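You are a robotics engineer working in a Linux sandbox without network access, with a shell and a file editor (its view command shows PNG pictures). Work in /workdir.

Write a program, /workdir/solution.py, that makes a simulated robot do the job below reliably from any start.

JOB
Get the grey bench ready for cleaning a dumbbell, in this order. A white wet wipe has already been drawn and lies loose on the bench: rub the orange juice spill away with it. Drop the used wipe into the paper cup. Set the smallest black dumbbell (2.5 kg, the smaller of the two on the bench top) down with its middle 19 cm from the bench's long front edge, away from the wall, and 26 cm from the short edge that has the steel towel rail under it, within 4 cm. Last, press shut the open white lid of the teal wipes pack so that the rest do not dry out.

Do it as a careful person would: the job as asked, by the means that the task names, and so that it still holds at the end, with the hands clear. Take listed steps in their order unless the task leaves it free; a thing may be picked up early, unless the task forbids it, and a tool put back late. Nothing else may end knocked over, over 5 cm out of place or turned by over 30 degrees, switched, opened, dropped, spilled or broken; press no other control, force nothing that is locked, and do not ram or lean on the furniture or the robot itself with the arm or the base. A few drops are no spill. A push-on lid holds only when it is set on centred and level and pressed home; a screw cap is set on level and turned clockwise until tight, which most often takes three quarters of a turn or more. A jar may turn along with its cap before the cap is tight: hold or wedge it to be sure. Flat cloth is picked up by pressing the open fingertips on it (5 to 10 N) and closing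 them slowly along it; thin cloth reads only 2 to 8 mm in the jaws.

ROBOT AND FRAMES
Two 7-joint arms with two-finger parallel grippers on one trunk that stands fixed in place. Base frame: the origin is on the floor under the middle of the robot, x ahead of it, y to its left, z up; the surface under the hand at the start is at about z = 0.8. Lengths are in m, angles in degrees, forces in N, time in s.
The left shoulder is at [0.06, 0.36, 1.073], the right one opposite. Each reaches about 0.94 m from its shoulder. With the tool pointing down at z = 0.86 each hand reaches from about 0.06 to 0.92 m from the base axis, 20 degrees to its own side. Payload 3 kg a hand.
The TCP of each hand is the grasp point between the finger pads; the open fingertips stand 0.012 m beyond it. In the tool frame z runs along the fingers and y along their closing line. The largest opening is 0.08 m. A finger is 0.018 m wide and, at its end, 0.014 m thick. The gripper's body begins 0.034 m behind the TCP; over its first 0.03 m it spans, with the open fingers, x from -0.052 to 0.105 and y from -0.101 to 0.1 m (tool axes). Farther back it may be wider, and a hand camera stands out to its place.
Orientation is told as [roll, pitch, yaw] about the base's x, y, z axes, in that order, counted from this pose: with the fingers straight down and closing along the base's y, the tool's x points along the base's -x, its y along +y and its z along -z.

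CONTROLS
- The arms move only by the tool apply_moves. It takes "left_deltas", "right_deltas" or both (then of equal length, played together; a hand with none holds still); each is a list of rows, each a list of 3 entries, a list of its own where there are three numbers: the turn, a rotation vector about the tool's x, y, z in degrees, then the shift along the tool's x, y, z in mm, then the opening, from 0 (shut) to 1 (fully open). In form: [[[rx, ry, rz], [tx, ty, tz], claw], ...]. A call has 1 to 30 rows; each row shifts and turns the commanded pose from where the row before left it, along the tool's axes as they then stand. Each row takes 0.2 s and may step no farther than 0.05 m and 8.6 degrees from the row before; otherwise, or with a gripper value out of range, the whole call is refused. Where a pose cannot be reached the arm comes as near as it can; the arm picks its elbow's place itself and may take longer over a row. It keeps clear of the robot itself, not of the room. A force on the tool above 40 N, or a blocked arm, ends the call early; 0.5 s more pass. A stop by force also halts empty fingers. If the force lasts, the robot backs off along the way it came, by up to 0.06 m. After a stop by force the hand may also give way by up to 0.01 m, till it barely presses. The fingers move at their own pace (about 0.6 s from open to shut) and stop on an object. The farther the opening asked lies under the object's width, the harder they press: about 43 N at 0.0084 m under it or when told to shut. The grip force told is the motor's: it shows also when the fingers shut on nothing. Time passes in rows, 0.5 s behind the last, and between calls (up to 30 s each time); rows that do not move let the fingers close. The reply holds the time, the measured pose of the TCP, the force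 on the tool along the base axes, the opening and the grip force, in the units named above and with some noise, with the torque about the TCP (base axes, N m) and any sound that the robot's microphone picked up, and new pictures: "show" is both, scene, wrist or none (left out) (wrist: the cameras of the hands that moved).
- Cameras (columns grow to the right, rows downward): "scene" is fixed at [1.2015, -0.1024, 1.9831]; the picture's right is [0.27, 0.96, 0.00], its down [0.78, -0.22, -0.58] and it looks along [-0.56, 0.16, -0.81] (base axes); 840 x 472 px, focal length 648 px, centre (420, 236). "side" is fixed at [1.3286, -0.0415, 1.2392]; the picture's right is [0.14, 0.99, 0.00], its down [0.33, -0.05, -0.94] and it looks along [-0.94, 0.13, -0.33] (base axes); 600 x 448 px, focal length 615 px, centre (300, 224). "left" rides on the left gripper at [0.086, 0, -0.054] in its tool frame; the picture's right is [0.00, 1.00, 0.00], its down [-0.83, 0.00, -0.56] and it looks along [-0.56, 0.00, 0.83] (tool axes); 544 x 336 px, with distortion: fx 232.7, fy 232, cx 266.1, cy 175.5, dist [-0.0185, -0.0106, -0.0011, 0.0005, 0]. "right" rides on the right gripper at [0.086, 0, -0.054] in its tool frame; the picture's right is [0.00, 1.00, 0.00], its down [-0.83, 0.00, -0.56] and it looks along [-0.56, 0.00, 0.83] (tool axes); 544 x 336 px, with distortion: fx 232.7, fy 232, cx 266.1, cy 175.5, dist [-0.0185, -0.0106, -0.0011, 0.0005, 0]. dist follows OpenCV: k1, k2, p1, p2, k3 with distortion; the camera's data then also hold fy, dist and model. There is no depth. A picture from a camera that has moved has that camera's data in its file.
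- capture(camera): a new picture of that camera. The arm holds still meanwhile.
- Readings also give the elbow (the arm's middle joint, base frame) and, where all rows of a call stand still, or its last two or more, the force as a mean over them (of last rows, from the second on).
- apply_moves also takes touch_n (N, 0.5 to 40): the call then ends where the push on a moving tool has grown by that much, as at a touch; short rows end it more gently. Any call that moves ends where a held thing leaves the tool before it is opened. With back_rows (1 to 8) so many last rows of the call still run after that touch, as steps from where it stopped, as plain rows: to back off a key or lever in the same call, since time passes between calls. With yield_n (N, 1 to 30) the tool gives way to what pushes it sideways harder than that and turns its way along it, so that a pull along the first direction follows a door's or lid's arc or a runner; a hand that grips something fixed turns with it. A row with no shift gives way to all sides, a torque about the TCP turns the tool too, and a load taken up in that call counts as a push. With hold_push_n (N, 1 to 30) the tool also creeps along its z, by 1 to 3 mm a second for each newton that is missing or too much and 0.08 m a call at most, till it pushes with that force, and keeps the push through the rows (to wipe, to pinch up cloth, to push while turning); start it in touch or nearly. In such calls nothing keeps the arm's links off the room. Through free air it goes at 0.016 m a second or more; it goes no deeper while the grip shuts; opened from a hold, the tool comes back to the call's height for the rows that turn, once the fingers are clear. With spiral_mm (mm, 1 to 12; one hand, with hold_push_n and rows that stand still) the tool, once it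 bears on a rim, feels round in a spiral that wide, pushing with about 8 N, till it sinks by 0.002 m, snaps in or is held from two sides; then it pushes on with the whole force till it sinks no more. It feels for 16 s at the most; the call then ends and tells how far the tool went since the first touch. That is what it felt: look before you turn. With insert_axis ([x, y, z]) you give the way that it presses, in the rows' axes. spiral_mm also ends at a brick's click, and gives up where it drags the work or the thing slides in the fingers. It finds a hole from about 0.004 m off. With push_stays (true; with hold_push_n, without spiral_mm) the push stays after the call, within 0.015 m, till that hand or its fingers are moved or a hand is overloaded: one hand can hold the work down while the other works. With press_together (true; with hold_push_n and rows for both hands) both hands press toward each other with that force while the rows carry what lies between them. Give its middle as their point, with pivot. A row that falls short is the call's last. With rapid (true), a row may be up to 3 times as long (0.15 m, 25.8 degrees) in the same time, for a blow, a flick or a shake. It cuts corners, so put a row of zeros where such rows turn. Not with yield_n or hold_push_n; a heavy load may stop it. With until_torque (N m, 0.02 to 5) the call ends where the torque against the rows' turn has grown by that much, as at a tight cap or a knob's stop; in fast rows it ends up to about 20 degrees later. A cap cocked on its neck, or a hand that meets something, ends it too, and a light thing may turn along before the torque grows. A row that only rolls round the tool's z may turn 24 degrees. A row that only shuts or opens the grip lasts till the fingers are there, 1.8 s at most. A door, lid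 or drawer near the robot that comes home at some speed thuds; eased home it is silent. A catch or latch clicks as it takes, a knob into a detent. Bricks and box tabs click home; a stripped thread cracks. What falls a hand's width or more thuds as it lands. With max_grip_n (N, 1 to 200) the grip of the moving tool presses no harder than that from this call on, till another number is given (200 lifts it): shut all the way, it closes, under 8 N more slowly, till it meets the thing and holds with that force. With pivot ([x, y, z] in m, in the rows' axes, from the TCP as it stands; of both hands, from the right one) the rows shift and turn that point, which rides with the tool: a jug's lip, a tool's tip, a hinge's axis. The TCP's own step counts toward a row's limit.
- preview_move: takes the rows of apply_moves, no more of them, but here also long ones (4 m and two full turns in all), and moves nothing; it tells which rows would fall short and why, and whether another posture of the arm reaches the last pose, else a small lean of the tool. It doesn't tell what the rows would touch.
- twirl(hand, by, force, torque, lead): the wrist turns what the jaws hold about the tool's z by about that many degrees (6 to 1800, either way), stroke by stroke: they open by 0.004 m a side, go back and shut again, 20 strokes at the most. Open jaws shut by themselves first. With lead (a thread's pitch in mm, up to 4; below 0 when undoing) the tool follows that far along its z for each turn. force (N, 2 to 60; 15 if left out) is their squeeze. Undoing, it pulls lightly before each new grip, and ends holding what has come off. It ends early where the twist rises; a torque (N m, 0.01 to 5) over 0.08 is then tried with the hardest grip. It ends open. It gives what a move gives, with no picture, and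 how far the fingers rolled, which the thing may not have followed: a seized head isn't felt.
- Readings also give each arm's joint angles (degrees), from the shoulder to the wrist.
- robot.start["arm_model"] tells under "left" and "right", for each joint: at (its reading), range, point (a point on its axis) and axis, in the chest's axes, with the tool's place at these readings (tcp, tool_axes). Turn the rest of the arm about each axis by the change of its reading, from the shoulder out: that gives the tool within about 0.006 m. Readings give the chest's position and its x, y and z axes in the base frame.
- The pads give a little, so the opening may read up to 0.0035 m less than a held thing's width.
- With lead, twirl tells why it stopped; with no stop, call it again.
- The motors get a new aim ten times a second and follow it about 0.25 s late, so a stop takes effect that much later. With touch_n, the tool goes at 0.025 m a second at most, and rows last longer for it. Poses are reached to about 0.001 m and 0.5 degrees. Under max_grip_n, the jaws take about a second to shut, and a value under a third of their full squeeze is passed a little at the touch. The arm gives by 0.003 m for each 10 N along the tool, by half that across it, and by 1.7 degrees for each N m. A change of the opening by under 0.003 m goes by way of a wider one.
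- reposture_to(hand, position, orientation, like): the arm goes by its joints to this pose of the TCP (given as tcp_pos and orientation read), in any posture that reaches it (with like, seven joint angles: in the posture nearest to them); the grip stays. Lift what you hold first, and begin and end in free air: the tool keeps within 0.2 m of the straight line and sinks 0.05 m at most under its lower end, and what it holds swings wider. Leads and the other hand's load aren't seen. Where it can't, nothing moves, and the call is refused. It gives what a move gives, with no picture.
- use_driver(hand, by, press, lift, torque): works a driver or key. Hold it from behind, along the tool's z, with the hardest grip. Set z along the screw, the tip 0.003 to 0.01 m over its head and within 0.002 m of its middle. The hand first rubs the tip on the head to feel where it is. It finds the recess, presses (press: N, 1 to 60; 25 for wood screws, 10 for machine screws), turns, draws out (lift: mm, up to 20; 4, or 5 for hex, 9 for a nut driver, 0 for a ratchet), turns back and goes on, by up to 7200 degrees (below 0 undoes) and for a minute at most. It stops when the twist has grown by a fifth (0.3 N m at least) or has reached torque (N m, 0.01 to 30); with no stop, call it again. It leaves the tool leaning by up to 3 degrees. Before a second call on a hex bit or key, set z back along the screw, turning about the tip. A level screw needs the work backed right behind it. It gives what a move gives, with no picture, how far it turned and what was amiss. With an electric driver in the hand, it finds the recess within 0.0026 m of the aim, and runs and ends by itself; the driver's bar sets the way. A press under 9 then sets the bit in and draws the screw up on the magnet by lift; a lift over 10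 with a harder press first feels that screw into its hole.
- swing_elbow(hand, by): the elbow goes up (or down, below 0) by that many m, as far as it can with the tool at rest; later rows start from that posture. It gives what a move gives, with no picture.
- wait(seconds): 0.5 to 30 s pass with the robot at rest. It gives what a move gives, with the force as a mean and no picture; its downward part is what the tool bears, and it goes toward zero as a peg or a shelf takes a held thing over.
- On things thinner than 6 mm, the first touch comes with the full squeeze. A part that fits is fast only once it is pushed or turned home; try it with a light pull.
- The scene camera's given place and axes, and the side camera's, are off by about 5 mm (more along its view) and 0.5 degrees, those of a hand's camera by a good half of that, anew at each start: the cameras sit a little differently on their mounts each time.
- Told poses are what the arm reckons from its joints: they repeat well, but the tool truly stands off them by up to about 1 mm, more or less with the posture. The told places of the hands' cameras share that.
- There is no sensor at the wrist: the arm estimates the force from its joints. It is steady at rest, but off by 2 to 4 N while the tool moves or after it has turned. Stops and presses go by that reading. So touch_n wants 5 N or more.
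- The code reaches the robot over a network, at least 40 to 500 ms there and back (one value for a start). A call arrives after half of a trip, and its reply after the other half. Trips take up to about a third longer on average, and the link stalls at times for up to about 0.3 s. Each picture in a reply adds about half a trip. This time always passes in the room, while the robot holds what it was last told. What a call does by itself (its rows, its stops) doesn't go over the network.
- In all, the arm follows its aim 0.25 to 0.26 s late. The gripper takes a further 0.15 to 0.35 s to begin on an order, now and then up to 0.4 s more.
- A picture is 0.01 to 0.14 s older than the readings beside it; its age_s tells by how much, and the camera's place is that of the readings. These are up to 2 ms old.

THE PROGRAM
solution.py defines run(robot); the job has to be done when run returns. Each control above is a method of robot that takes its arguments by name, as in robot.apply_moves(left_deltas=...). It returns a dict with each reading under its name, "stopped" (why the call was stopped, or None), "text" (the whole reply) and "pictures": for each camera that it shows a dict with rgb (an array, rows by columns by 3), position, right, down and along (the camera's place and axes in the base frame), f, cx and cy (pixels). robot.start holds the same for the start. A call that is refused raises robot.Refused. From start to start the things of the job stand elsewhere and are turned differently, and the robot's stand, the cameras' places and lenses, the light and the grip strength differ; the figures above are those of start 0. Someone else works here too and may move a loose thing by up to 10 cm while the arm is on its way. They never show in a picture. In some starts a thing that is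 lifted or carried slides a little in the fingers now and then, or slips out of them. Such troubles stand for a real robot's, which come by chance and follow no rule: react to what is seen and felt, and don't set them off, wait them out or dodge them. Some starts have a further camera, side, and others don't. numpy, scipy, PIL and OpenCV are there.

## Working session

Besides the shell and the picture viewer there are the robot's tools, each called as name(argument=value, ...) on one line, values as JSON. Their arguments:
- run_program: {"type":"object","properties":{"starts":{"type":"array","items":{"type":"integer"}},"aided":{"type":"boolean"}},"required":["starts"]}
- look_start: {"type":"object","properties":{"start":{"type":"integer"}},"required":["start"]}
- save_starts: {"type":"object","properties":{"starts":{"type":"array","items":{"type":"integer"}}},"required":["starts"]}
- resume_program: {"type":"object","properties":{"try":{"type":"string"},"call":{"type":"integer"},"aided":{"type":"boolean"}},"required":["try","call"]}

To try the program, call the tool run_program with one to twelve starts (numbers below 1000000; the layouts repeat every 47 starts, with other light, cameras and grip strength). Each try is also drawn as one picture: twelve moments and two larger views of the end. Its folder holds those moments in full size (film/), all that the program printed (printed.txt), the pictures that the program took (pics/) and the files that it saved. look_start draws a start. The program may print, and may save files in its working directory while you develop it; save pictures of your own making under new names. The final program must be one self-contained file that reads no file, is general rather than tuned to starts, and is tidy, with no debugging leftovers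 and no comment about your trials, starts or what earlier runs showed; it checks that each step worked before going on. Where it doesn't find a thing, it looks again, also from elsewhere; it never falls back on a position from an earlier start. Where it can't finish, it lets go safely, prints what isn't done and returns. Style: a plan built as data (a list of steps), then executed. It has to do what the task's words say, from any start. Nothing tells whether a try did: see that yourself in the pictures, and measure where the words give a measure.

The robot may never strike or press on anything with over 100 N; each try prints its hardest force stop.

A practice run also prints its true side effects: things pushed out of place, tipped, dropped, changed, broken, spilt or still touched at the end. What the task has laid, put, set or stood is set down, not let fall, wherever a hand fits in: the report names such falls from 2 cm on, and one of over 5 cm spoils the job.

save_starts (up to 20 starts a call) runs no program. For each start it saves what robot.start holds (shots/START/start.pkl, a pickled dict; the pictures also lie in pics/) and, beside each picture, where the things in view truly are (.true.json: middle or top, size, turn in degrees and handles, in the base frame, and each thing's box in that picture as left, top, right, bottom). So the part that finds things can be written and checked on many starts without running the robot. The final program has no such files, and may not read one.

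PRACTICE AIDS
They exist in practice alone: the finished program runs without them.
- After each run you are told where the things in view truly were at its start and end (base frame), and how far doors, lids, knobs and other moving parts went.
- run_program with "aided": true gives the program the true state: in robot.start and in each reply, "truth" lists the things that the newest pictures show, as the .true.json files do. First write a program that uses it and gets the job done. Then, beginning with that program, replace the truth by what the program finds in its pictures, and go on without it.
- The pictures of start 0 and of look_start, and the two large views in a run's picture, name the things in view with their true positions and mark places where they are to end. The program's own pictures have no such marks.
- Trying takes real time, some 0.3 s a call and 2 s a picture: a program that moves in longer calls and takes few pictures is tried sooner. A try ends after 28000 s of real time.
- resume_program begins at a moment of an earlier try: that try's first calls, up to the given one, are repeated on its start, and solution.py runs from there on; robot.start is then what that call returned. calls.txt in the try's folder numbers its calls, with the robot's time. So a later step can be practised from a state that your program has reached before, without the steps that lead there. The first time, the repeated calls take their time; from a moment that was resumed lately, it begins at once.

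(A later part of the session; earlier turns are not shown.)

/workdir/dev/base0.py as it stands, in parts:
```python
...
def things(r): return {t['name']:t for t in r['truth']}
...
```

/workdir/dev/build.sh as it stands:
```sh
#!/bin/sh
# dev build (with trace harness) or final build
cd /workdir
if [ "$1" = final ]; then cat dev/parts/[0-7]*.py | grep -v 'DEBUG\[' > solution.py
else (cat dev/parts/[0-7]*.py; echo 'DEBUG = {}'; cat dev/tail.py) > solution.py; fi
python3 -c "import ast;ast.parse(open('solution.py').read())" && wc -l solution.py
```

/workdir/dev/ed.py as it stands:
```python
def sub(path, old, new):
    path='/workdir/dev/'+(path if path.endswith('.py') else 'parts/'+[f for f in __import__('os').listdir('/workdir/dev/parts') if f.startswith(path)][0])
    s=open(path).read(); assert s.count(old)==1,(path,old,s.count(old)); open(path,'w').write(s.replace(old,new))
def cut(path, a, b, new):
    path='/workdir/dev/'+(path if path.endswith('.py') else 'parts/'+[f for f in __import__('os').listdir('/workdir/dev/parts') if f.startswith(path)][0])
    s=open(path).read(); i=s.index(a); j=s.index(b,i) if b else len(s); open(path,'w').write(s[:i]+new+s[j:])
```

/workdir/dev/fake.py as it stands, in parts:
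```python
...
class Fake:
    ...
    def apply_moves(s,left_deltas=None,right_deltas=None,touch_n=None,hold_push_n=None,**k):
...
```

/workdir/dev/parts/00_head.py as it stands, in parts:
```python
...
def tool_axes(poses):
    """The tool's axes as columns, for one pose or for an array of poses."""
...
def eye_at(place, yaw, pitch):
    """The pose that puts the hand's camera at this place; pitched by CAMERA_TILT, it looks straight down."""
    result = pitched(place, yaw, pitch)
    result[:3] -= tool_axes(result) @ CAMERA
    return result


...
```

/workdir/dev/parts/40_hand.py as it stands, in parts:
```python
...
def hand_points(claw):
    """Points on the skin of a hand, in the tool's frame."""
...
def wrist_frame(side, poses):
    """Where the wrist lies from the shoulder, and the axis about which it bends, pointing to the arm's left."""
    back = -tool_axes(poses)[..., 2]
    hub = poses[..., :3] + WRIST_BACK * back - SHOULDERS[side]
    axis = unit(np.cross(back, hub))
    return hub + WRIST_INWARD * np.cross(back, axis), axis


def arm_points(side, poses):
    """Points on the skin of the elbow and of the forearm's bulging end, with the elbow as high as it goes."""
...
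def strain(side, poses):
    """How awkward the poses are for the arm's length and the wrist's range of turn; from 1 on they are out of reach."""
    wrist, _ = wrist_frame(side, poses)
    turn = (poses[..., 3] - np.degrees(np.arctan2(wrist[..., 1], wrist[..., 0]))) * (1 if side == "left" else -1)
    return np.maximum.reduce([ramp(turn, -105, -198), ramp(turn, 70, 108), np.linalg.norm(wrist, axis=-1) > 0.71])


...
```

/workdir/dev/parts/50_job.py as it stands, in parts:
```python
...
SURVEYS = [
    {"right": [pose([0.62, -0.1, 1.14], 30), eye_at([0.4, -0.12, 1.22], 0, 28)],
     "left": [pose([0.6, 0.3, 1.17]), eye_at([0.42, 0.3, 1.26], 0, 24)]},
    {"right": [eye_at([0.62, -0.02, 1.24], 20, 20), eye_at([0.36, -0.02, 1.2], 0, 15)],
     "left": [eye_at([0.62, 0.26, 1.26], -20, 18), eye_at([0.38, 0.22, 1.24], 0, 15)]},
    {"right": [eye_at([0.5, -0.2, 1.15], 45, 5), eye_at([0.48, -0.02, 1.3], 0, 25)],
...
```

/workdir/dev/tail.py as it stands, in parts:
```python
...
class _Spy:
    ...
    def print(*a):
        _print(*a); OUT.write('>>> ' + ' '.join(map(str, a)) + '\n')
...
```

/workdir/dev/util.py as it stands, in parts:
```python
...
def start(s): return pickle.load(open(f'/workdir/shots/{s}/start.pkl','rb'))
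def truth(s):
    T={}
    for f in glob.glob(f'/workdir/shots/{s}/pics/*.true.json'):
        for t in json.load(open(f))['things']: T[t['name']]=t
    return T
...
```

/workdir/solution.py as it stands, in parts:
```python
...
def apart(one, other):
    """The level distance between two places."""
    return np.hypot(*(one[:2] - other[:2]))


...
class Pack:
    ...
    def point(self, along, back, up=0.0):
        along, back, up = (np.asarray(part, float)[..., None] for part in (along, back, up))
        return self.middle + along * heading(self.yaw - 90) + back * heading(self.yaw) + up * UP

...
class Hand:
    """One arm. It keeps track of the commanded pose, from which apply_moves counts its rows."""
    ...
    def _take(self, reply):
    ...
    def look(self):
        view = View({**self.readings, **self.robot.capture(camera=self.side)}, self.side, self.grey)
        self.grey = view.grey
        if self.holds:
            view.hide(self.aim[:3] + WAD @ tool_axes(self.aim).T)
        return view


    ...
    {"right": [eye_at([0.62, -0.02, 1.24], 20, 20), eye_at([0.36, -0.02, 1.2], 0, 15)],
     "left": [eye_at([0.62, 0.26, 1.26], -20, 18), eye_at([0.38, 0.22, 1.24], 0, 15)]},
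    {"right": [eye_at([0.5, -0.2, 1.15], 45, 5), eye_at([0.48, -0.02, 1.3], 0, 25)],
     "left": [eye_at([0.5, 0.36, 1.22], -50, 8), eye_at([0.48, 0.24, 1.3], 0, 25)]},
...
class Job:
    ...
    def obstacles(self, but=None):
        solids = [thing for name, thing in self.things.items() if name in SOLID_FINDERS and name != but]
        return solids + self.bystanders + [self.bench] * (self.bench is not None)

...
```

```bash
cd /workdir && python3 - <<'EOF'
import sys; sys.path.insert(0,'dev')
from ed import *
sub('50','eye_at([0.62, -0.02, 1.24], 20, 20)','eye_at([0.52, -0.1, 1.22], 0, 28)')
EOF
cat > /tmp/f2.py <<'EOF'
import sys; sys.argv=['x']
exec(open('dev/fake.py').read().split("if __name__")[0])
for i,S in enumerate(SURVEYS):
    for side,ps in S.items():
        for p in ps:
            w,_=wrist_frame(side,p)
            print(i,side,np.round(p,2),'stretch %.3f strain %.2f'%(np.linalg.norm(w),strain(side,p)),'arm ymax %.3f hand ymax %.3f zmin %.3f'%(arm_points(side,p)[:,1].max(),(p[:3]+hand_points(.1)@tool_axes(p).T)[:,1].max(),(p[:3]+hand_points(.1)@tool_axes(p).T)[:,2].min()))
for k in range(20):
    T=util.truth(k);b=T['cleaning bench top']['top'];print(k,np.round([b[0]-.7,b[1]-.38],3),end='; ')
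EOF
python3 /tmp/f2.py
```

```text
0 right [ 0.62 -0.1   1.14 30.    0.    0.  ] stretch 0.596 strain 0.00 arm ymax -0.007 hand ymax 0.005 zmin 1.128
0 right [ 0.45 -0.12  1.13  0.   28.    0.  ] stretch 0.540 strain 0.00 arm ymax -0.057 hand ymax -0.016 zmin 1.117
0 left [0.6  0.3  1.17 0.   0.   0.  ] stretch 0.547 strain 0.00 arm ymax 0.473 hand ymax 0.404 zmin 1.158
0 left [ 0.48  0.3   1.18  0.   24.    0.  ] stretch 0.535 strain 0.00 arm ymax 0.476 hand ymax 0.404 zmin 1.161
1 right [ 0.57 -0.1   1.13  0.   28.    0.  ] stretch 0.645 strain 0.00 arm ymax -0.024 hand ymax 0.004 zmin 1.117
1 right [ 0.43 -0.02  1.13  0.   15.    0.  ] stretch 0.530 strain 0.00 arm ymax 0.029 hand ymax 0.084 zmin 1.112
1 left [  0.68   0.24   1.18 -20.    16.91  -6.16] stretch 0.697 strain 0.00 arm ymax 0.433 hand ymax 0.342 zmin 1.168
1 left [ 0.45  0.22  1.17  0.   15.    0.  ] stretch 0.492 strain 0.00 arm ymax 0.488 hand ymax 0.324 zmin 1.152
2 right [ 0.56 -0.14  1.09 45.    3.54  3.54] stretch 0.524 strain 0.00 arm ymax -0.033 hand ymax -0.042 zmin 1.076
2 right [ 0.54 -0.02  1.21  0.   25.    0.  ] stretch 0.678 strain 0.00 arm ymax 0.031 hand ymax 0.084 zmin 1.200
2 left [  0.55   0.3    1.15 -50.     5.14  -6.13] stretch 0.520 strain 0.00 arm ymax 0.476 hand ymax 0.393 zmin 1.141
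2 left [ 0.54  0.24  1.21  0.   25.    0.  ] stretch 0.615 strain 0.00 arm ymax 0.462 hand ymax 0.344 zmin 1.200
0 [ 0.32 -0.19]; 1 [ 0.37 -0.24]; 2 [ 0.27 -0.24]; 3 [ 0.37 -0.24]; 4 [ 0.37 -0.24]; 5 [ 0.32 -0.24]; 6 [ 0.32 -0.19]; 7 [ 0.37 -0.24]; 8 [ 0.37 -0.24]; 9 [ 0.32 -0.24]; 10 [ 0.32 -0.24]; 11 [ 0.37 -0.24]; 12 [ 0.32 -0.19]; 13 [ 0.27 -0.24]; 14 [ 0.32 -0.24]; 15 [ 0.32 -0.24]; 16 [ 0.32 -0.24]; 17 [ 0.37 -0.19]; 18 [ 0.32 -0.14]; 19 [ 0.32 -0.24]; 
```

```bash
cd /workdir && python3 - <<'EOF'
import sys; sys.path.insert(0,'dev')
from ed import *
sub('50','eye_at([0.62, 0.26, 1.26], -20, 18)','eye_at([0.58, 0.26, 1.24], -20, 18)')
sub('50','eye_at([0.48, -0.02, 1.3], 0, 25)','eye_at([0.46, -0.02, 1.28], 0, 25)')
EOF
cat > dev/inject.py <<'EOF'

# ---- dev: the program itself lets the wipe go, to exercise recovery ----
_run2 = run
def run(robot):
    kind = int(round(abs(robot.start['left_tcp_pos'][0]) * 1e4)) % 3
    state = {'done': False}
    def drop(hand, why):
        if state['done'] or not hand.holds: return
        state['done'] = True
        print('INJECT', why, np.round(hand.aim, 2))
        for c in (0.6, 0.0):
            hand._take(hand.robot.apply_moves(left_deltas=[[[0, 0, 0], [0, 0, 0], c]] * 3))
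    look_down, travel = Job.look_down, Hand.travel
    def look_down2(job, hand, point, *a, **k):
        if kind == 2 and hand is job.left and 'cup' in job.things and apart(point, job.things['cup'].middle) < 0.01 and hand.holds and not state['done']:
            mid = hand.aim.copy(); mid[:2] = (mid[:2] + point[:2]) / 2
            hand.travel(mid, job.obstacles()); drop(hand, 'on the way to the cup')
        v = look_down(job, hand, point, *a, **k)
        if kind == 0 and hand is job.left: drop(hand, 'before the rub')
        if kind == 1 and hand is job.left and 'cup' in job.things and apart(point, job.things['cup'].middle) < 0.01: drop(hand, 'at the look at the cup')
        return v
    Job.look_down = look_down2
    survey = Job.survey
    def survey2(job, needed):
        r = survey(job, needed)
        if not state.get('toured'):
            state['toured'] = True
            if kind == 0:
                for S in SURVEYS[1:]:
                    for hand in (job.right, job.left):
                        for p in S[hand.side]: job.travel(hand, p); hand.look()
        return r
    Job.survey = survey2
    _run2(robot)
EOF
sh dev/build.sh && cat dev/inject.py >> solution.py && python3 - <<'EOF'
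import sys; sys.path.insert(0,'dev'); import util
print([(k,int(round(abs(util.start(k)['left_tcp_pos'][0])*1e4))%3) for k in range(20)])
EOF
```

```text
1337 solution.py
[(0, 2), (1, 2), (2, 0), (3, 1), (4, 1), (5, 1), (6, 0), (7, 2), (8, 1), (9, 2), (10, 2), (11, 2), (12, 2), (13, 1), (14, 0), (15, 0), (16, 0), (17, 2), (18, 2), (19, 2)]
```

run_program(starts=[14,15,16,4,5,10,11,12], aided=true)

```text
start 14: the program ran to its end; ended at 195 s after 142 calls; force stops 0; side effects: none; picture: runs/013_start14/film.png
truly, at the start (base frame, m): drawn wet wipe middle [0.705, -0.006, 0.812], its own corners [[0.672, -0.017, 0.811], [0.715, -0.044, 0.804], [0.737, 0.042, 0.8], [0.653, 0.021, 0.8]], 25% lying open; paper cup middle [0.683, 0.17, 0.856], turned -177.0 degrees; short two and a half kilo dumbbell middle [0.431, -0.117, 0.854], turned 11.0 degrees; cleaning bench top top [1.02, 0.14, 0.8], turned -90.0 degrees; rack wipes pack lid middle [0.418, 0.22, 0.88], turned to 120.1 degrees (shut 0.0, open 150.0); sports drink bottle middle [0.72, 0.45, 0.917], turned 0.0 degrees; measuring jug middle [0.44, 0.445, 0.872], turned 0.0 degrees; spray bottle trigger middle [0.88, 0.383, 1.025], turned to -0.0 degrees (shut 0.0, open 20.0); surface spray bottle middle [0.88, 0.42, 0.935], turned 90.0 degrees; wet wipe middle [0.419, 0.16, 0.834], its own corners [[0.339, 0.178, 0.833], [0.339, 0.142, 0.834], [0.499, 0.142, 0.834], [0.499, 0.178, 0.833]], 40% lying open
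truly, at the end (base frame, m): drawn wet wipe middle [0.69, 0.169, 0.811], its own corners [[0.67, 0.151, 0.805], [0.706, 0.154, 0.811], [0.7, 0.187, 0.812], [0.665, 0.181, 0.807]], 8% lying open; paper cup middle [0.683, 0.17, 0.856], turned -177.0 degrees; short two and a half kilo dumbbell middle [0.581, -0.053, 0.854], turned 10.0 degrees; cleaning bench top top [1.02, 0.14, 0.8], turned -90.0 degrees; rack wipes pack lid middle [0.418, 0.159, 0.855], turned to -0.0 degrees (shut 0.0, open 150.0); spray bottle trigger middle [0.88, 0.383, 1.025], turned to -0.0 degrees (shut 0.0, open 20.0); sports drink bottle middle [0.72, 0.45, 0.917], turned 0.0 degrees; measuring jug middle [0.44, 0.445, 0.872], turned 0.0 degrees; wet wipe middle [0.419, 0.16, 0.834], its own corners [[0.339, 0.178, 0.833], [0.339, 0.142, 0.834], [0.499, 0.142, 0.834], [0.499, 0.178, 0.833]], 40% lying open; wipes pack middle [0.418, 0.16, 0.823], turned -90.0 degrees; surface spray bottle middle [0.88, 0.42, 0.935], turned 90.0 degrees
truly, parts that move: rack wipes pack lid turns from 0 (shut) to 150 (open) degrees: 120.1 at the start, -0 to 120.1 on the way, -0 at the end; spray bottle trigger turns from 0 (shut) to 20 (open) degrees: -0 at the start, -0 to -0 on the way, -0 at the end; left bench drawer slides from 0 (shut) to 360 (open) mm: 0 at the start, 0 to 0 on the way, 0 at the end; middle bench drawer slides from 0 (shut) to 360 (open) mm: 0 at the start, 0 to 0 on the way, 0 at the end
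Done: look over the bench
INJECT before the rub [ 0.64 -0.    0.99 40.    7.66  6.43]
While trying to rub the juice away: the wipe has slipped out.
Done: rub the juice away
Done: drop the wipe into the cup
Done: set the small dumbbell in its place
Done: press the lid shut
Done: see that the dumbbell has stayed in its place
Done: take the hands away

start 15: the program ran to its end; ended at 325 s after 201 calls; force stops 1, the hardest at 40 N; side effects: none; picture: runs/013_start15/film.png
truly, at the start (base frame, m): drawn wet wipe middle [0.705, -0.006, 0.812], its own corners [[0.672, -0.017, 0.811], [0.715, -0.044, 0.804], [0.737, 0.042, 0.8], [0.653, 0.021, 0.8]], 25% lying open; paper cup middle [0.825, 0.153, 0.856], turned -103.0 degrees; short two and a half kilo dumbbell middle [0.46, -0.11, 0.854], turned 2.0 degrees; cleaning bench top top [1.02, 0.14, 0.8], turned -90.0 degrees; rack wipes pack lid middle [0.44, 0.179, 0.88], turned to 120.1 degrees (shut 0.0, open 150.0); measuring jug middle [0.44, 0.445, 0.872], turned 0.0 degrees; sports drink bottle middle [0.72, 0.45, 0.917], turned 0.0 degrees; wet wipe middle [0.441, 0.119, 0.834], its own corners [[0.361, 0.137, 0.833], [0.361, 0.101, 0.834], [0.521, 0.101, 0.834], [0.52, 0.137, 0.833]], 40% lying open; wipes pack middle [0.44, 0.119, 0.823], turned -90.0 degrees; spray bottle trigger middle [0.88, 0.383, 1.025], turned to -0.0 degrees (shut 0.0, open 20.0)
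truly, at the end (base frame, m): drawn wet wipe middle [0.817, 0.152, 0.814], its own corners [[0.806, 0.14, 0.841], [0.815, 0.131, 0.805], [0.836, 0.166, 0.822], [0.803, 0.152, 0.833]], 10% lying open; paper cup middle [0.825, 0.153, 0.856], turned -103.0 degrees; short two and a half kilo dumbbell middle [0.585, -0.049, 0.854], turned 122.0 degrees; cleaning bench top top [1.02, 0.14, 0.8], turned -90.0 degrees; rack wipes pack lid middle [0.44, 0.118, 0.855], turned to -0.0 degrees (shut 0.0, open 150.0); spray bottle trigger middle [0.88, 0.383, 1.025], turned to -0.0 degrees (shut 0.0, open 20.0); sports drink bottle middle [0.72, 0.45, 0.917], turned 0.0 degrees; measuring jug middle [0.44, 0.445, 0.872], turned 0.0 degrees; wet wipe middle [0.441, 0.119, 0.834], its own corners [[0.361, 0.137, 0.833], [0.361, 0.101, 0.834], [0.521, 0.101, 0.834], [0.521, 0.137, 0.833]], 40% lying open; surface spray bottle middle [0.88, 0.42, 0.935], turned 90.0 degrees; wipes pack middle [0.44, 0.119, 0.823], turned -90.0 degrees
truly, parts that move: rack wipes pack lid turns from 0 (shut) to 150 (open) degrees: 120.1 at the start, -0 to 120.1 on the way, -0 at the end; spray bottle trigger turns from 0 (shut) to 20 (open) degrees: -0 at the start, -0 to -0 on the way, -0 at the end; left bench drawer slides from 0 (shut) to 360 (open) mm: 0 at the start, 0 to 0 on the way, 0 at the end; middle bench drawer slides from 0 (shut) to 360 (open) mm: 0 at the start, 0 to 0 on the way, 0 at the end
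Done: look over the bench
INJECT before the rub [ 0.66 -0.05  0.99  0.   10.    0.  ]
While trying to rub the juice away: the wipe has slipped out.
Done: rub the juice away
Done: drop the wipe into the cup
While trying to set the small dumbbell in its place: the right arm stopped in row 8 (right hand): the force on the tool passed its limit at 40 N (the readings are from after the stop); the commanded pose is now the measured one.
Done: set the small dumbbell in its place
Done: press the lid shut
Done: see that the dumbbell has stayed in its place
Done: take the hands away

start 16: the program ran to its end; ended at 203 s after 149 calls; force stops 0; side effects: none; picture: runs/013_start16/film.png
truly, at the start (base frame, m): drawn wet wipe middle [0.705, -0.006, 0.812], its own corners [[0.672, -0.017, 0.811], [0.715, -0.044, 0.804], [0.737, 0.042, 0.8], [0.653, 0.021, 0.8]], 25% lying open; paper cup middle [0.79, 0.136, 0.856], turned 2.0 degrees; short two and a half kilo dumbbell middle [0.398, -0.115, 0.854], turned -150.0 degrees; cleaning bench top top [1.02, 0.14, 0.8], turned -90.0 degrees; rack wipes pack lid middle [0.44, 0.245, 0.88], turned to 120.1 degrees (shut 0.0, open 150.0); measuring jug middle [0.44, 0.445, 0.872], turned 0.0 degrees; sports drink bottle middle [0.72, 0.45, 0.917], turned 0.0 degrees; spray bottle trigger middle [0.88, 0.383, 1.025], turned to -0.0 degrees (shut 0.0, open 20.0); wet wipe middle [0.441, 0.185, 0.834], its own corners [[0.361, 0.203, 0.833], [0.361, 0.167, 0.834], [0.521, 0.167, 0.834], [0.521, 0.203, 0.833]], 43% lying open; wipes pack middle [0.44, 0.185, 0.823], turned -90.0 degrees; surface spray bottle middle [0.88, 0.42, 0.935], turned 90.0 degrees
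truly, at the end (base frame, m): drawn wet wipe middle [0.788, 0.134, 0.811], its own corners [[0.76, 0.135, 0.827], [0.798, 0.126, 0.805], [0.81, 0.145, 0.825], [0.776, 0.152, 0.805]], 8% lying open; paper cup middle [0.79, 0.136, 0.856], turned 2.0 degrees; short two and a half kilo dumbbell middle [0.575, -0.049, 0.854], turned -150.0 degrees; cleaning bench top top [1.02, 0.14, 0.8], turned -90.0 degrees; rack wipes pack lid middle [0.44, 0.184, 0.855], turned to -0.0 degrees (shut 0.0, open 150.0); spray bottle trigger middle [0.88, 0.383, 1.025], turned to -0.0 degrees (shut 0.0, open 20.0); sports drink bottle middle [0.72, 0.45, 0.917], turned 0.0 degrees; measuring jug middle [0.44, 0.445, 0.872], turned 0.0 degrees; wet wipe middle [0.441, 0.185, 0.834], its own corners [[0.361, 0.203, 0.833], [0.361, 0.167, 0.834], [0.521, 0.167, 0.834], [0.521, 0.203, 0.833]], 43% lying open; wipes pack middle [0.44, 0.185, 0.823], turned -90.0 degrees; surface spray bottle middle [0.88, 0.42, 0.935], turned 90.0 degrees
truly, parts that move: rack wipes pack lid turns from 0 (shut) to 150 (open) degrees: 120.1 at the start, -0 to 120.1 on the way, -0 at the end; spray bottle trigger turns from 0 (shut) to 20 (open) degrees: -0 at the start, -0 to -0 on the way, -0 at the end; left bench drawer slides from 0 (shut) to 360 (open) mm: 0 at the start, 0 to 0 on the way, 0 at the end
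Done: look over the bench
INJECT before the rub [ 6.50e-01 -2.00e-02  9.90e-01  3.00e+01  8.66e+00  5.00e+00]
While trying to rub the juice away: the wipe has slipped out.
Done: rub the juice away
Done: drop the wipe into the cup
Done: set the small dumbbell in its place
Done: press the lid shut
Done: see that the dumbbell has stayed in its place
Done: take the hands away

start 4: the program ran to its end; ended at 227 s after 170 calls; force stops 0; side effects: none; picture: runs/013_start4/film.png
truly, at the start (base frame, m): drawn wet wipe middle [0.755, -0.006, 0.812], its own corners [[0.722, -0.017, 0.811], [0.765, -0.044, 0.804], [0.787, 0.042, 0.8], [0.703, 0.021, 0.8]], 25% lying open; paper cup middle [0.65, 0.351, 0.856], turned 79.0 degrees; short two and a half kilo dumbbell middle [0.481, -0.086, 0.854], turned 21.0 degrees; cleaning bench top top [1.07, 0.14, 0.8], turned -90.0 degrees; rack wipes pack lid middle [0.49, 0.249, 0.88], turned to 120.1 degrees (shut 0.0, open 150.0); measuring jug middle [0.49, 0.445, 0.872], turned 0.0 degrees; wet wipe middle [0.491, 0.189, 0.834], its own corners [[0.411, 0.207, 0.833], [0.411, 0.171, 0.834], [0.571, 0.171, 0.834], [0.571, 0.207, 0.833]], 40% lying open; wipes pack middle [0.49, 0.189, 0.823], turned -90.0 degrees; sports drink bottle middle [0.77, 0.45, 0.917], turned 0.0 degrees; spray bottle trigger middle [0.93, 0.383, 1.025], turned to -0.0 degrees (shut 0.0, open 20.0)
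truly, at the end (base frame, m): drawn wet wipe middle [0.685, 0.38, 0.888], its own corners [[0.705, 0.334, 0.886], [0.679, 0.381, 0.836], [0.662, 0.388, 0.874], [0.677, 0.365, 0.878]], 10% lying open; paper cup middle [0.65, 0.351, 0.856], turned 79.0 degrees; short two and a half kilo dumbbell middle [0.633, -0.04, 0.854], turned 21.0 degrees; cleaning bench top top [1.07, 0.14, 0.8], turned -90.0 degrees; rack wipes pack lid middle [0.49, 0.188, 0.855], turned to -0.0 degrees (shut 0.0, open 150.0); measuring jug middle [0.49, 0.445, 0.872], turned 0.0 degrees; sports drink bottle middle [0.77, 0.45, 0.917], turned 0.0 degrees; wet wipe middle [0.491, 0.189, 0.834], its own corners [[0.411, 0.207, 0.833], [0.411, 0.171, 0.834], [0.571, 0.171, 0.834], [0.571, 0.207, 0.833]], 40% lying open; spray bottle trigger middle [0.93, 0.383, 1.025], turned to -0.0 degrees (shut 0.0, open 20.0); wipes pack middle [0.49, 0.189, 0.823], turned -90.0 degrees
truly, parts that move: rack wipes pack lid turns from 0 (shut) to 150 (open) degrees: 120.1 at the start, -0 to 120.1 on the way, -0 at the end; spray bottle trigger turns from 0 (shut) to 20 (open) degrees: -0 at the start, -0 to -0 on the way, -0 at the end; left bench drawer slides from 0 (shut) to 360 (open) mm: 0 at the start, 0 to 0 on the way, 0 at the end
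Done: look over the bench
Done: rub the juice away
INJECT at the look at the cup [ 0.68  0.37  1.11 30.    0.25  0.37]
While trying to drop the wipe into the cup: the wipe is not seen in the cup.
While trying to drop the wipe into the cup: the wipe is no longer where it was.
Done: drop the wipe into the cup
Done: set the small dumbbell in its place
Done: press the lid shut
Done: see that the dumbbell has stayed in its place
Done: take the hands away

start 5: the program ran to its end; ended at 220 s after 140 calls; force stops 0; side effects: none; picture: runs/013_start5/film.png
truly, at the start (base frame, m): drawn wet wipe middle [0.705, -0.006, 0.812], its own corners [[0.672, -0.017, 0.811], [0.715, -0.044, 0.804], [0.737, 0.042, 0.8], [0.653, 0.021, 0.8]], 25% lying open; paper cup middle [0.712, 0.273, 0.856], turned -103.0 degrees; short two and a half kilo dumbbell middle [0.452, -0.062, 0.854], turned -172.0 degrees; cleaning bench top top [1.02, 0.14, 0.8], turned -90.0 degrees; rack wipes pack lid middle [0.44, 0.266, 0.88], turned to 120.1 degrees (shut 0.0, open 150.0); measuring jug middle [0.44, 0.445, 0.872], turned 0.0 degrees; wet wipe middle [0.441, 0.206, 0.834], its own corners [[0.361, 0.224, 0.833], [0.361, 0.188, 0.834], [0.521, 0.188, 0.834], [0.521, 0.224, 0.833]], 40% lying open; wipes pack middle [0.44, 0.206, 0.823], turned -90.0 degrees; sports drink bottle middle [0.72, 0.45, 0.917], turned 0.0 degrees
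truly, at the end (base frame, m): drawn wet wipe middle [0.756, 0.277, 0.892], its own corners [[0.75, 0.258, 0.925], [0.753, 0.262, 0.852], [0.736, 0.312, 0.865], [0.747, 0.282, 0.892]], 7% lying open; paper cup middle [0.71, 0.272, 0.856], turned -102.0 degrees; short two and a half kilo dumbbell middle [0.581, -0.038, 0.854], turned -172.0 degrees; cleaning bench top top [1.02, 0.14, 0.8], turned -90.0 degrees; rack wipes pack lid middle [0.44, 0.203, 0.855], turned to -0.0 degrees (shut 0.0, open 150.0); spray bottle trigger middle [0.88, 0.383, 1.025], turned to -0.0 degrees (shut 0.0, open 20.0); sports drink bottle middle [0.72, 0.45, 0.917], turned 0.0 degrees; measuring jug middle [0.44, 0.445, 0.872], turned 0.0 degrees; wet wipe middle [0.441, 0.204, 0.834], its own corners [[0.361, 0.222, 0.833], [0.361, 0.186, 0.834], [0.521, 0.186, 0.834], [0.521, 0.222, 0.833]], 41% lying open; wipes pack middle [0.44, 0.204, 0.823], turned -90.0 degrees; surface spray bottle middle [0.88, 0.42, 0.935], turned 90.0 degrees
truly, parts that move: rack wipes pack lid turns from 0 (shut) to 150 (open) degrees: 120.1 at the start, -0 to 120.1 on the way, -0 at the end; spray bottle trigger turns from 0 (shut) to 20 (open) degrees: -0 at the start, -0 to -0 on the way, -0 at the end; left bench drawer slides from 0 (shut) to 360 (open) mm: 0 at the start, 0 to 0 on the way, 0 at the end; middle bench drawer slides from 0 (shut) to 360 (open) mm: 0 at the start, 0 to 0 on the way, 0 at the end
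Done: look over the bench
Done: rub the juice away
INJECT at the look at the cup [0.75 0.27 1.12 0.   0.   0.  ]
While trying to drop the wipe into the cup: the wipe is not seen in the cup.
Done: drop the wipe into the cup
Done: set the small dumbbell in its place
Done: press the lid shut
Done: see that the dumbbell has stayed in its place
Done: take the hands away

start 10: the program ran to its end; ended at 162 s after 122 calls; force stops 0; side effects: none; picture: runs/013_start10/film.png
truly, at the start (base frame, m): drawn wet wipe middle [0.705, -0.006, 0.812], its own corners [[0.672, -0.017, 0.811], [0.715, -0.044, 0.804], [0.737, 0.042, 0.8], [0.653, 0.021, 0.8]], 25% lying open; paper cup middle [0.663, 0.277, 0.856], turned -121.0 degrees; short two and a half kilo dumbbell middle [0.405, -0.113, 0.854], turned -85.0 degrees; cleaning bench top top [1.02, 0.14, 0.8], turned -90.0 degrees; rack wipes pack lid middle [0.44, 0.243, 0.88], turned to 120.1 degrees (shut 0.0, open 150.0); sports drink bottle middle [0.72, 0.45, 0.917], turned 0.0 degrees; measuring jug middle [0.44, 0.445, 0.872], turned 0.0 degrees; spray bottle trigger middle [0.88, 0.383, 1.025], turned to -0.0 degrees (shut 0.0, open 20.0); wet wipe middle [0.441, 0.183, 0.834], its own corners [[0.361, 0.201, 0.833], [0.361, 0.165, 0.834], [0.521, 0.165, 0.834], [0.52, 0.201, 0.833]], 40% lying open; wipes pack middle [0.44, 0.183, 0.823], turned -90.0 degrees
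truly, at the end (base frame, m): drawn wet wipe middle [0.649, 0.195, 0.806], its own corners [[0.618, 0.183, 0.811], [0.672, 0.177, 0.8], [0.679, 0.236, 0.8], [0.613, 0.207, 0.8]], 13% lying open; paper cup middle [0.663, 0.277, 0.856], turned -121.0 degrees; short two and a half kilo dumbbell middle [0.405, -0.113, 0.854], turned -85.0 degrees; cleaning bench top top [1.02, 0.14, 0.8], turned -90.0 degrees; rack wipes pack lid middle [0.44, 0.243, 0.88], turned to 120.1 degrees (shut 0.0, open 150.0); spray bottle trigger middle [0.88, 0.383, 1.025], turned to -0.0 degrees (shut 0.0, open 20.0); sports drink bottle middle [0.72, 0.45, 0.917], turned 0.0 degrees; measuring jug middle [0.44, 0.445, 0.872], turned 0.0 degrees; wet wipe middle [0.441, 0.183, 0.834], its own corners [[0.361, 0.201, 0.833], [0.361, 0.165, 0.834], [0.521, 0.165, 0.834], [0.52, 0.201, 0.833]], 40% lying open; wipes pack middle [0.44, 0.183, 0.823], turned -90.0 degrees; surface spray bottle middle [0.88, 0.42, 0.935], turned 90.0 degrees
truly, parts that move: rack wipes pack lid turns from 0 (shut) to 150 (open) degrees: 120.1 at the start, 120.1 to 120.1 on the way, 120.1 at the end; spray bottle trigger turns from 0 (shut) to 20 (open) degrees: -0 at the start, -0 to -0 on the way, -0 at the end; left bench drawer slides from 0 (shut) to 360 (open) mm: 0 at the start, 0 to 0 on the way, 0 at the end
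Done: look over the bench
Done: rub the juice away
INJECT on the way to the cup [0.64 0.2  1.18 0.   0.   0.  ]
While trying to drop the wipe into the cup: the wipe is not seen in the cup.
While trying to drop the wipe into the cup: the left hand finds no free way to its work.
While trying to drop the wipe into the cup: the left hand finds no free way to its work.
While trying to drop the wipe into the cup: the left hand finds no free way to its work.
While trying to drop the wipe into the cup: the left hand finds no free way to its work.
While trying to drop the wipe into the cup: the left hand finds no free way to its work.
Not done: drop the wipe into the cup; set the small dumbbell in its place; press the lid shut; see that the dumbbell has stayed in its place; take the hands away

start 11: the program ran to its end; ended at 198 s after 149 calls; force stops 0; side effects: none; picture: runs/013_start11/film.png
truly, at the start (base frame, m): drawn wet wipe middle [0.755, -0.006, 0.812], its own corners [[0.722, -0.017, 0.811], [0.765, -0.044, 0.804], [0.787, 0.042, 0.8], [0.703, 0.021, 0.8]], 25% lying open; paper cup middle [0.713, 0.208, 0.856], turned 178.0 degrees; short two and a half kilo dumbbell middle [0.427, -0.098, 0.854], turned 178.0 degrees; cleaning bench top top [1.07, 0.14, 0.8], turned -90.0 degrees; rack wipes pack lid middle [0.49, 0.269, 0.88], turned to 120.1 degrees (shut 0.0, open 150.0); measuring jug middle [0.49, 0.445, 0.872], turned 0.0 degrees; sports drink bottle middle [0.77, 0.45, 0.917], turned 0.0 degrees; wet wipe middle [0.491, 0.209, 0.834], its own corners [[0.411, 0.227, 0.833], [0.411, 0.191, 0.834], [0.571, 0.191, 0.834], [0.57, 0.227, 0.833]], 40% lying open; spray bottle trigger middle [0.93, 0.383, 1.025], turned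 to -0.0 degrees (shut 0.0, open 20.0); wipes pack middle [0.49, 0.209, 0.823], turned -90.0 degrees
truly, at the end (base frame, m): drawn wet wipe middle [0.747, 0.249, 0.813], its own corners [[0.728, 0.267, 0.806], [0.746, 0.226, 0.805], [0.759, 0.264, 0.809], [0.735, 0.268, 0.805]], 7% lying open; paper cup middle [0.743, 0.252, 0.856], turned 176.0 degrees; short two and a half kilo dumbbell middle [0.624, -0.043, 0.854], turned 178.0 degrees; cleaning bench top top [1.07, 0.14, 0.8], turned -90.0 degrees; rack wipes pack lid middle [0.49, 0.208, 0.855], turned to -0.0 degrees (shut 0.0, open 150.0); measuring jug middle [0.49, 0.445, 0.872], turned 0.0 degrees; sports drink bottle middle [0.77, 0.45, 0.917], turned 0.0 degrees; wet wipe middle [0.491, 0.209, 0.834], its own corners [[0.411, 0.227, 0.833], [0.411, 0.191, 0.834], [0.571, 0.191, 0.834], [0.571, 0.227, 0.833]], 40% lying open; spray bottle trigger middle [0.93, 0.383, 1.025], turned to -0.0 degrees (shut 0.0, open 20.0); wipes pack middle [0.49, 0.209, 0.823], turned -90.0 degrees
truly, parts that move: rack wipes pack lid turns from 0 (shut) to 150 (open) degrees: 120.1 at the start, -0 to 120.1 on the way, -0 at the end; spray bottle trigger turns from 0 (shut) to 20 (open) degrees: -0 at the start, -0 to -0 on the way, -0 at the end; left bench drawer slides from 0 (shut) to 360 (open) mm: 0 at the start, 0 to 0 on the way, 0 at the end; middle bench drawer slides from 0 (shut) to 360 (open) mm: 0 at the start, 0 to 0 on the way, 0 at the end
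Done: look over the bench
Done: rub the juice away
INJECT on the way to the cup [  0.69   0.07   1.01 -10.     0.    -0.  ]
While trying to drop the wipe into the cup: the left hand met something on its way.
Done: drop the wipe into the cup
Done: set the small dumbbell in its place
Done: press the lid shut
Done: see that the dumbbell has stayed in its place
Done: take the hands away

start 12: the program ran to its end; ended at 185 s after 145 calls; force stops 0; side effects: none; picture: runs/013_start12/film.png
truly, at the start (base frame, m): drawn wet wipe middle [0.705, 0.044, 0.812], its own corners [[0.672, 0.033, 0.811], [0.715, 0.006, 0.804], [0.737, 0.092, 0.8], [0.653, 0.071, 0.8]], 25% lying open; paper cup middle [0.631, 0.169, 0.856], turned -83.0 degrees; short two and a half kilo dumbbell middle [0.397, -0.019, 0.854], turned 158.0 degrees; cleaning bench top top [1.02, 0.19, 0.8], turned -90.0 degrees; rack wipes pack lid middle [0.44, 0.308, 0.88], turned to 120.1 degrees (shut 0.0, open 150.0); wet wipe middle [0.441, 0.248, 0.834], its own corners [[0.361, 0.266, 0.833], [0.361, 0.23, 0.834], [0.521, 0.23, 0.834], [0.521, 0.266, 0.833]], 40% lying open; wipes pack middle [0.44, 0.248, 0.823], turned -90.0 degrees; measuring jug middle [0.44, 0.495, 0.872], turned 0.0 degrees; sports drink bottle middle [0.72, 0.5, 0.917], turned 0.0 degrees
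truly, at the end (base frame, m): drawn wet wipe middle [0.632, 0.162, 0.811], its own corners [[0.609, 0.155, 0.805], [0.65, 0.166, 0.805], [0.637, 0.197, 0.819], [0.609, 0.151, 0.811]], 6% lying open; paper cup middle [0.631, 0.169, 0.856], turned -83.0 degrees; short two and a half kilo dumbbell middle [0.58, 0.0, 0.854], turned 158.0 degrees; cleaning bench top top [1.02, 0.19, 0.8], turned -90.0 degrees; rack wipes pack lid middle [0.44, 0.247, 0.855], turned to -0.0 degrees (shut 0.0, open 150.0); spray bottle trigger middle [0.88, 0.433, 1.025], turned to -0.0 degrees (shut 0.0, open 20.0); sports drink bottle middle [0.72, 0.5, 0.917], turned 0.0 degrees; wet wipe middle [0.441, 0.248, 0.834], its own corners [[0.361, 0.266, 0.833], [0.361, 0.23, 0.834], [0.521, 0.23, 0.834], [0.521, 0.266, 0.833]], 40% lying open; measuring jug middle [0.44, 0.495, 0.872], turned 0.0 degrees; wipes pack middle [0.44, 0.248, 0.823], turned -90.0 degrees
truly, parts that move: rack wipes pack lid turns from 0 (shut) to 150 (open) degrees: 120.1 at the start, -0 to 120.1 on the way, -0 at the end; spray bottle trigger turns from 0 (shut) to 20 (open) degrees: -0 at the start, -0 to -0 on the way, -0 at the end; left bench drawer slides from 0 (shut) to 360 (open) mm: 0 at the start, 0 to 0 on the way, 0 at the end
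Done: look over the bench
Done: rub the juice away
INJECT on the way to the cup [ 6.300e-01  5.000e-02  9.900e-01 -5.007e+01  6.840e+00 -7.710e+00]
While trying to drop the wipe into the cup: the wipe is not seen in the cup.
Done: drop the wipe into the cup
Done: set the small dumbbell in its place
Done: press the lid shut
Done: see that the dumbbell has stayed in its place
Done: take the hands away
```

```bash
cd /workdir && grep -n -A48 'INJECT' runs/013_start11/trace.txt | cut -c1-230 | sed 's/ey=.*J=\[[^]]*\]//' | head -64
```

```text
48:>>> INJECT on the way to the cup [  0.69   0.07   1.01 -10.     0.    -0.  ]
49-37 t=53.6 left n=3 c=0.6  [  0.688   0.073   1.004 -10.299   0.25    0.259] F=[-0.6, 0.0, 1.1] w=0.0476   ''
50-38 t=55.4 left n=3 c=0.0  [  0.688   0.073   1.004 -10.299   0.25    0.259] F=[-0.7, 0.1, 0.9] w=0.0   ''
51-   choose 255 -> [  0.742   0.198   1.104 -10.      9.848  -1.736] gap=0.091 cpu=0.0
52-40 t=57.2 left n=5 c=0.0  [  0.744   0.198   1.101 -10.273  10.286  -1.563] F=[-1.3, -0.9, 1.5] w=0.0   ''
53-41 capture left
54-   spot cup [0.71  0.207] score=[0.99  0.431] err=[-0.003 -0.001]
55-   choose 3366 -> [  0.71    0.207   0.982 -10.      0.      0.   ] gap=0.077 cpu=0.0
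56-43 t=59.2 left n=4 c=0.0  [  0.71    0.207   0.983 -10.1     0.046  -0.313] F=[-0.6, -1.9, 1.0] w=0.0   ''
57-44 capture left
58-   home_in cup None score=[0.747 0.694]
59-   choose 255 -> [  0.744   0.201   1.104 -10.      9.848  -1.736] gap=0.091 cpu=0.0
60-46 t=61.2 left n=4 c=0.0  [ 0.744  0.201  1.104 -9.626  9.711 -1.948] F=[-0.5, 0.0, 1.4] w=0.0   ''
61-47 capture left
62-   spot cup [0.71  0.207] score=[0.958 0.456] err=[-0.003 -0.001]
63-   choose 3366 -> [  0.71    0.207   0.982 -10.      0.      0.   ] gap=0.077 cpu=0.0
64-49 t=63.2 left n=4 c=0.0  [  0.711   0.207   0.983 -10.     -0.151  -0.278] F=[-0.4, -1.3, 1.9] w=0.0   ''
65-50 t=66.6 left n=19 c=0.0 {'touch_n': 6} [  0.711   0.207   0.924 -10.     -0.052  -0.295] F=[0.7, -0.2, 0.3] w=0.0   'stopped in row 14 (left hand): the force on the tool changed by as much 
66-51 t=67.7 left n=7 c=0.0 {'touch_n': 6} [  0.711   0.206   0.923 -10.     -0.052  -0.295] F=[-2.1, 0.3, 0.4] w=0.0   'stopped in row 2 (left hand): the force on the tool changed by as much as
67-52 t=68.9 left n=7 c=0.0 {'touch_n': 6} [  0.711   0.207   0.923 -10.     -0.151  -0.278] F=[1.3, 0.7, -0.3] w=0.0   'stopped in row 3 (left hand): the force on the tool changed by as much as
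68->>> While trying to drop the wipe into the cup: the left hand met something on its way.
69-53 t=70.3 left n=4 c=0.0  [  0.71    0.207   0.972 -10.     -0.035  -0.197] F=[0.4, 0.0, -1.8] w=0.0   ''
70-54 t=72.5 left n=8 c=0.0  [ 0.579  0.312  1.199 -0.101 -0.299  0.301] F=[1.7, -0.6, -2.3] w=0.0   ''
71-55 t=75.0 right n=9 c=0.1  [ 0.621 -0.099  1.141 29.8    0.087  0.05 ] F=[0.5, 0.3, 1.6] w=0.0087   ''
72-56 capture right
73-57 t=77.0 right n=6 c=0.1  [ 0.452 -0.119  1.132 -0.1   27.7   -0.048] F=[1.1, -0.4, -0.5] w=0.0087   ''
74-58 capture right
75-59 t=80.0 right n=7 c=0.1  [ 0.451 -0.378  1.15  -0.     0.3   -0.1  ] F=[1.7, 2.1, 1.9] w=0.0087   ''
76-60 t=81.4 left n=1 c=0.1  [ 0.599  0.302  1.169  0.299 -0.202  0.299] F=[1.8, 1.2, -0.8] w=0.0081   ''
77-61 capture left
78-62 t=83.0 left n=4 c=0.1  [ 0.476  0.301  1.175  0.121 23.9    0.145] F=[3.9, 1.6, -2.1] w=0.0081   ''
79-63 capture left
80-   spot cup [0.737 0.248] score=[0.868 0.425] err=[-0.006 -0.004]
81-   spot pack [0.485 0.207] yaw=90.3 lid=125 score=[0.599 0.999] err=[-0.005 -0.002]
82-   spot dumbbell [ 0.422 -0.098] yaw=87.4 score=[0.517 0.88 ] err=[-0.005  0.   ]
83-   spot wipe [0.693 0.084] score=34.6 err=[-0.002  0.009]
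84-   choose 255 -> [ 0.768  0.3    1.094 60.     9.    15.588] gap=0.030 cpu=0.0
85-65 t=87.5 left n=9 c=0.1  [ 0.767  0.301  1.094 60.2    8.946 15.62 ] F=[1.6, 1.7, 0.0] w=0.0081   ''
86-66 capture left
87-   spot cup [0.742 0.248] score=[1.    0.439] err=[-0.001 -0.004]
88-   held False [0.085 0.016]
89-   choose 306 -> [  0.693   0.084   0.887 -60.      0.     -0.   ] gap=0.033 cpu=0.0
90-   choose 255 -> [  0.711   0.054   1.004 -60.      5.     -8.66 ] gap=0.139 cpu=0.0
91-69 t=92.0 left n=16 c=1.0  [  0.71    0.055   1.004 -59.974   5.161  -8.336] F=[-0.8, 3.2, -2.6] w=0.08   ''
92-70 capture left
93-   spot wipe [0.698 0.084] score=33.08 err=[0.003 0.009]
94-   choose 306 -> [  0.698   0.084   0.887 -60.      0.     -0.   ] gap=0.037 cpu=0.0
95-72 t=94.0 left n=4 c=1.0  [  0.698   0.084   0.887 -59.7     0.122   0.187] F=[-1.1, 0.7, -2.6] w=0.08   ''
96-73 capture left
```

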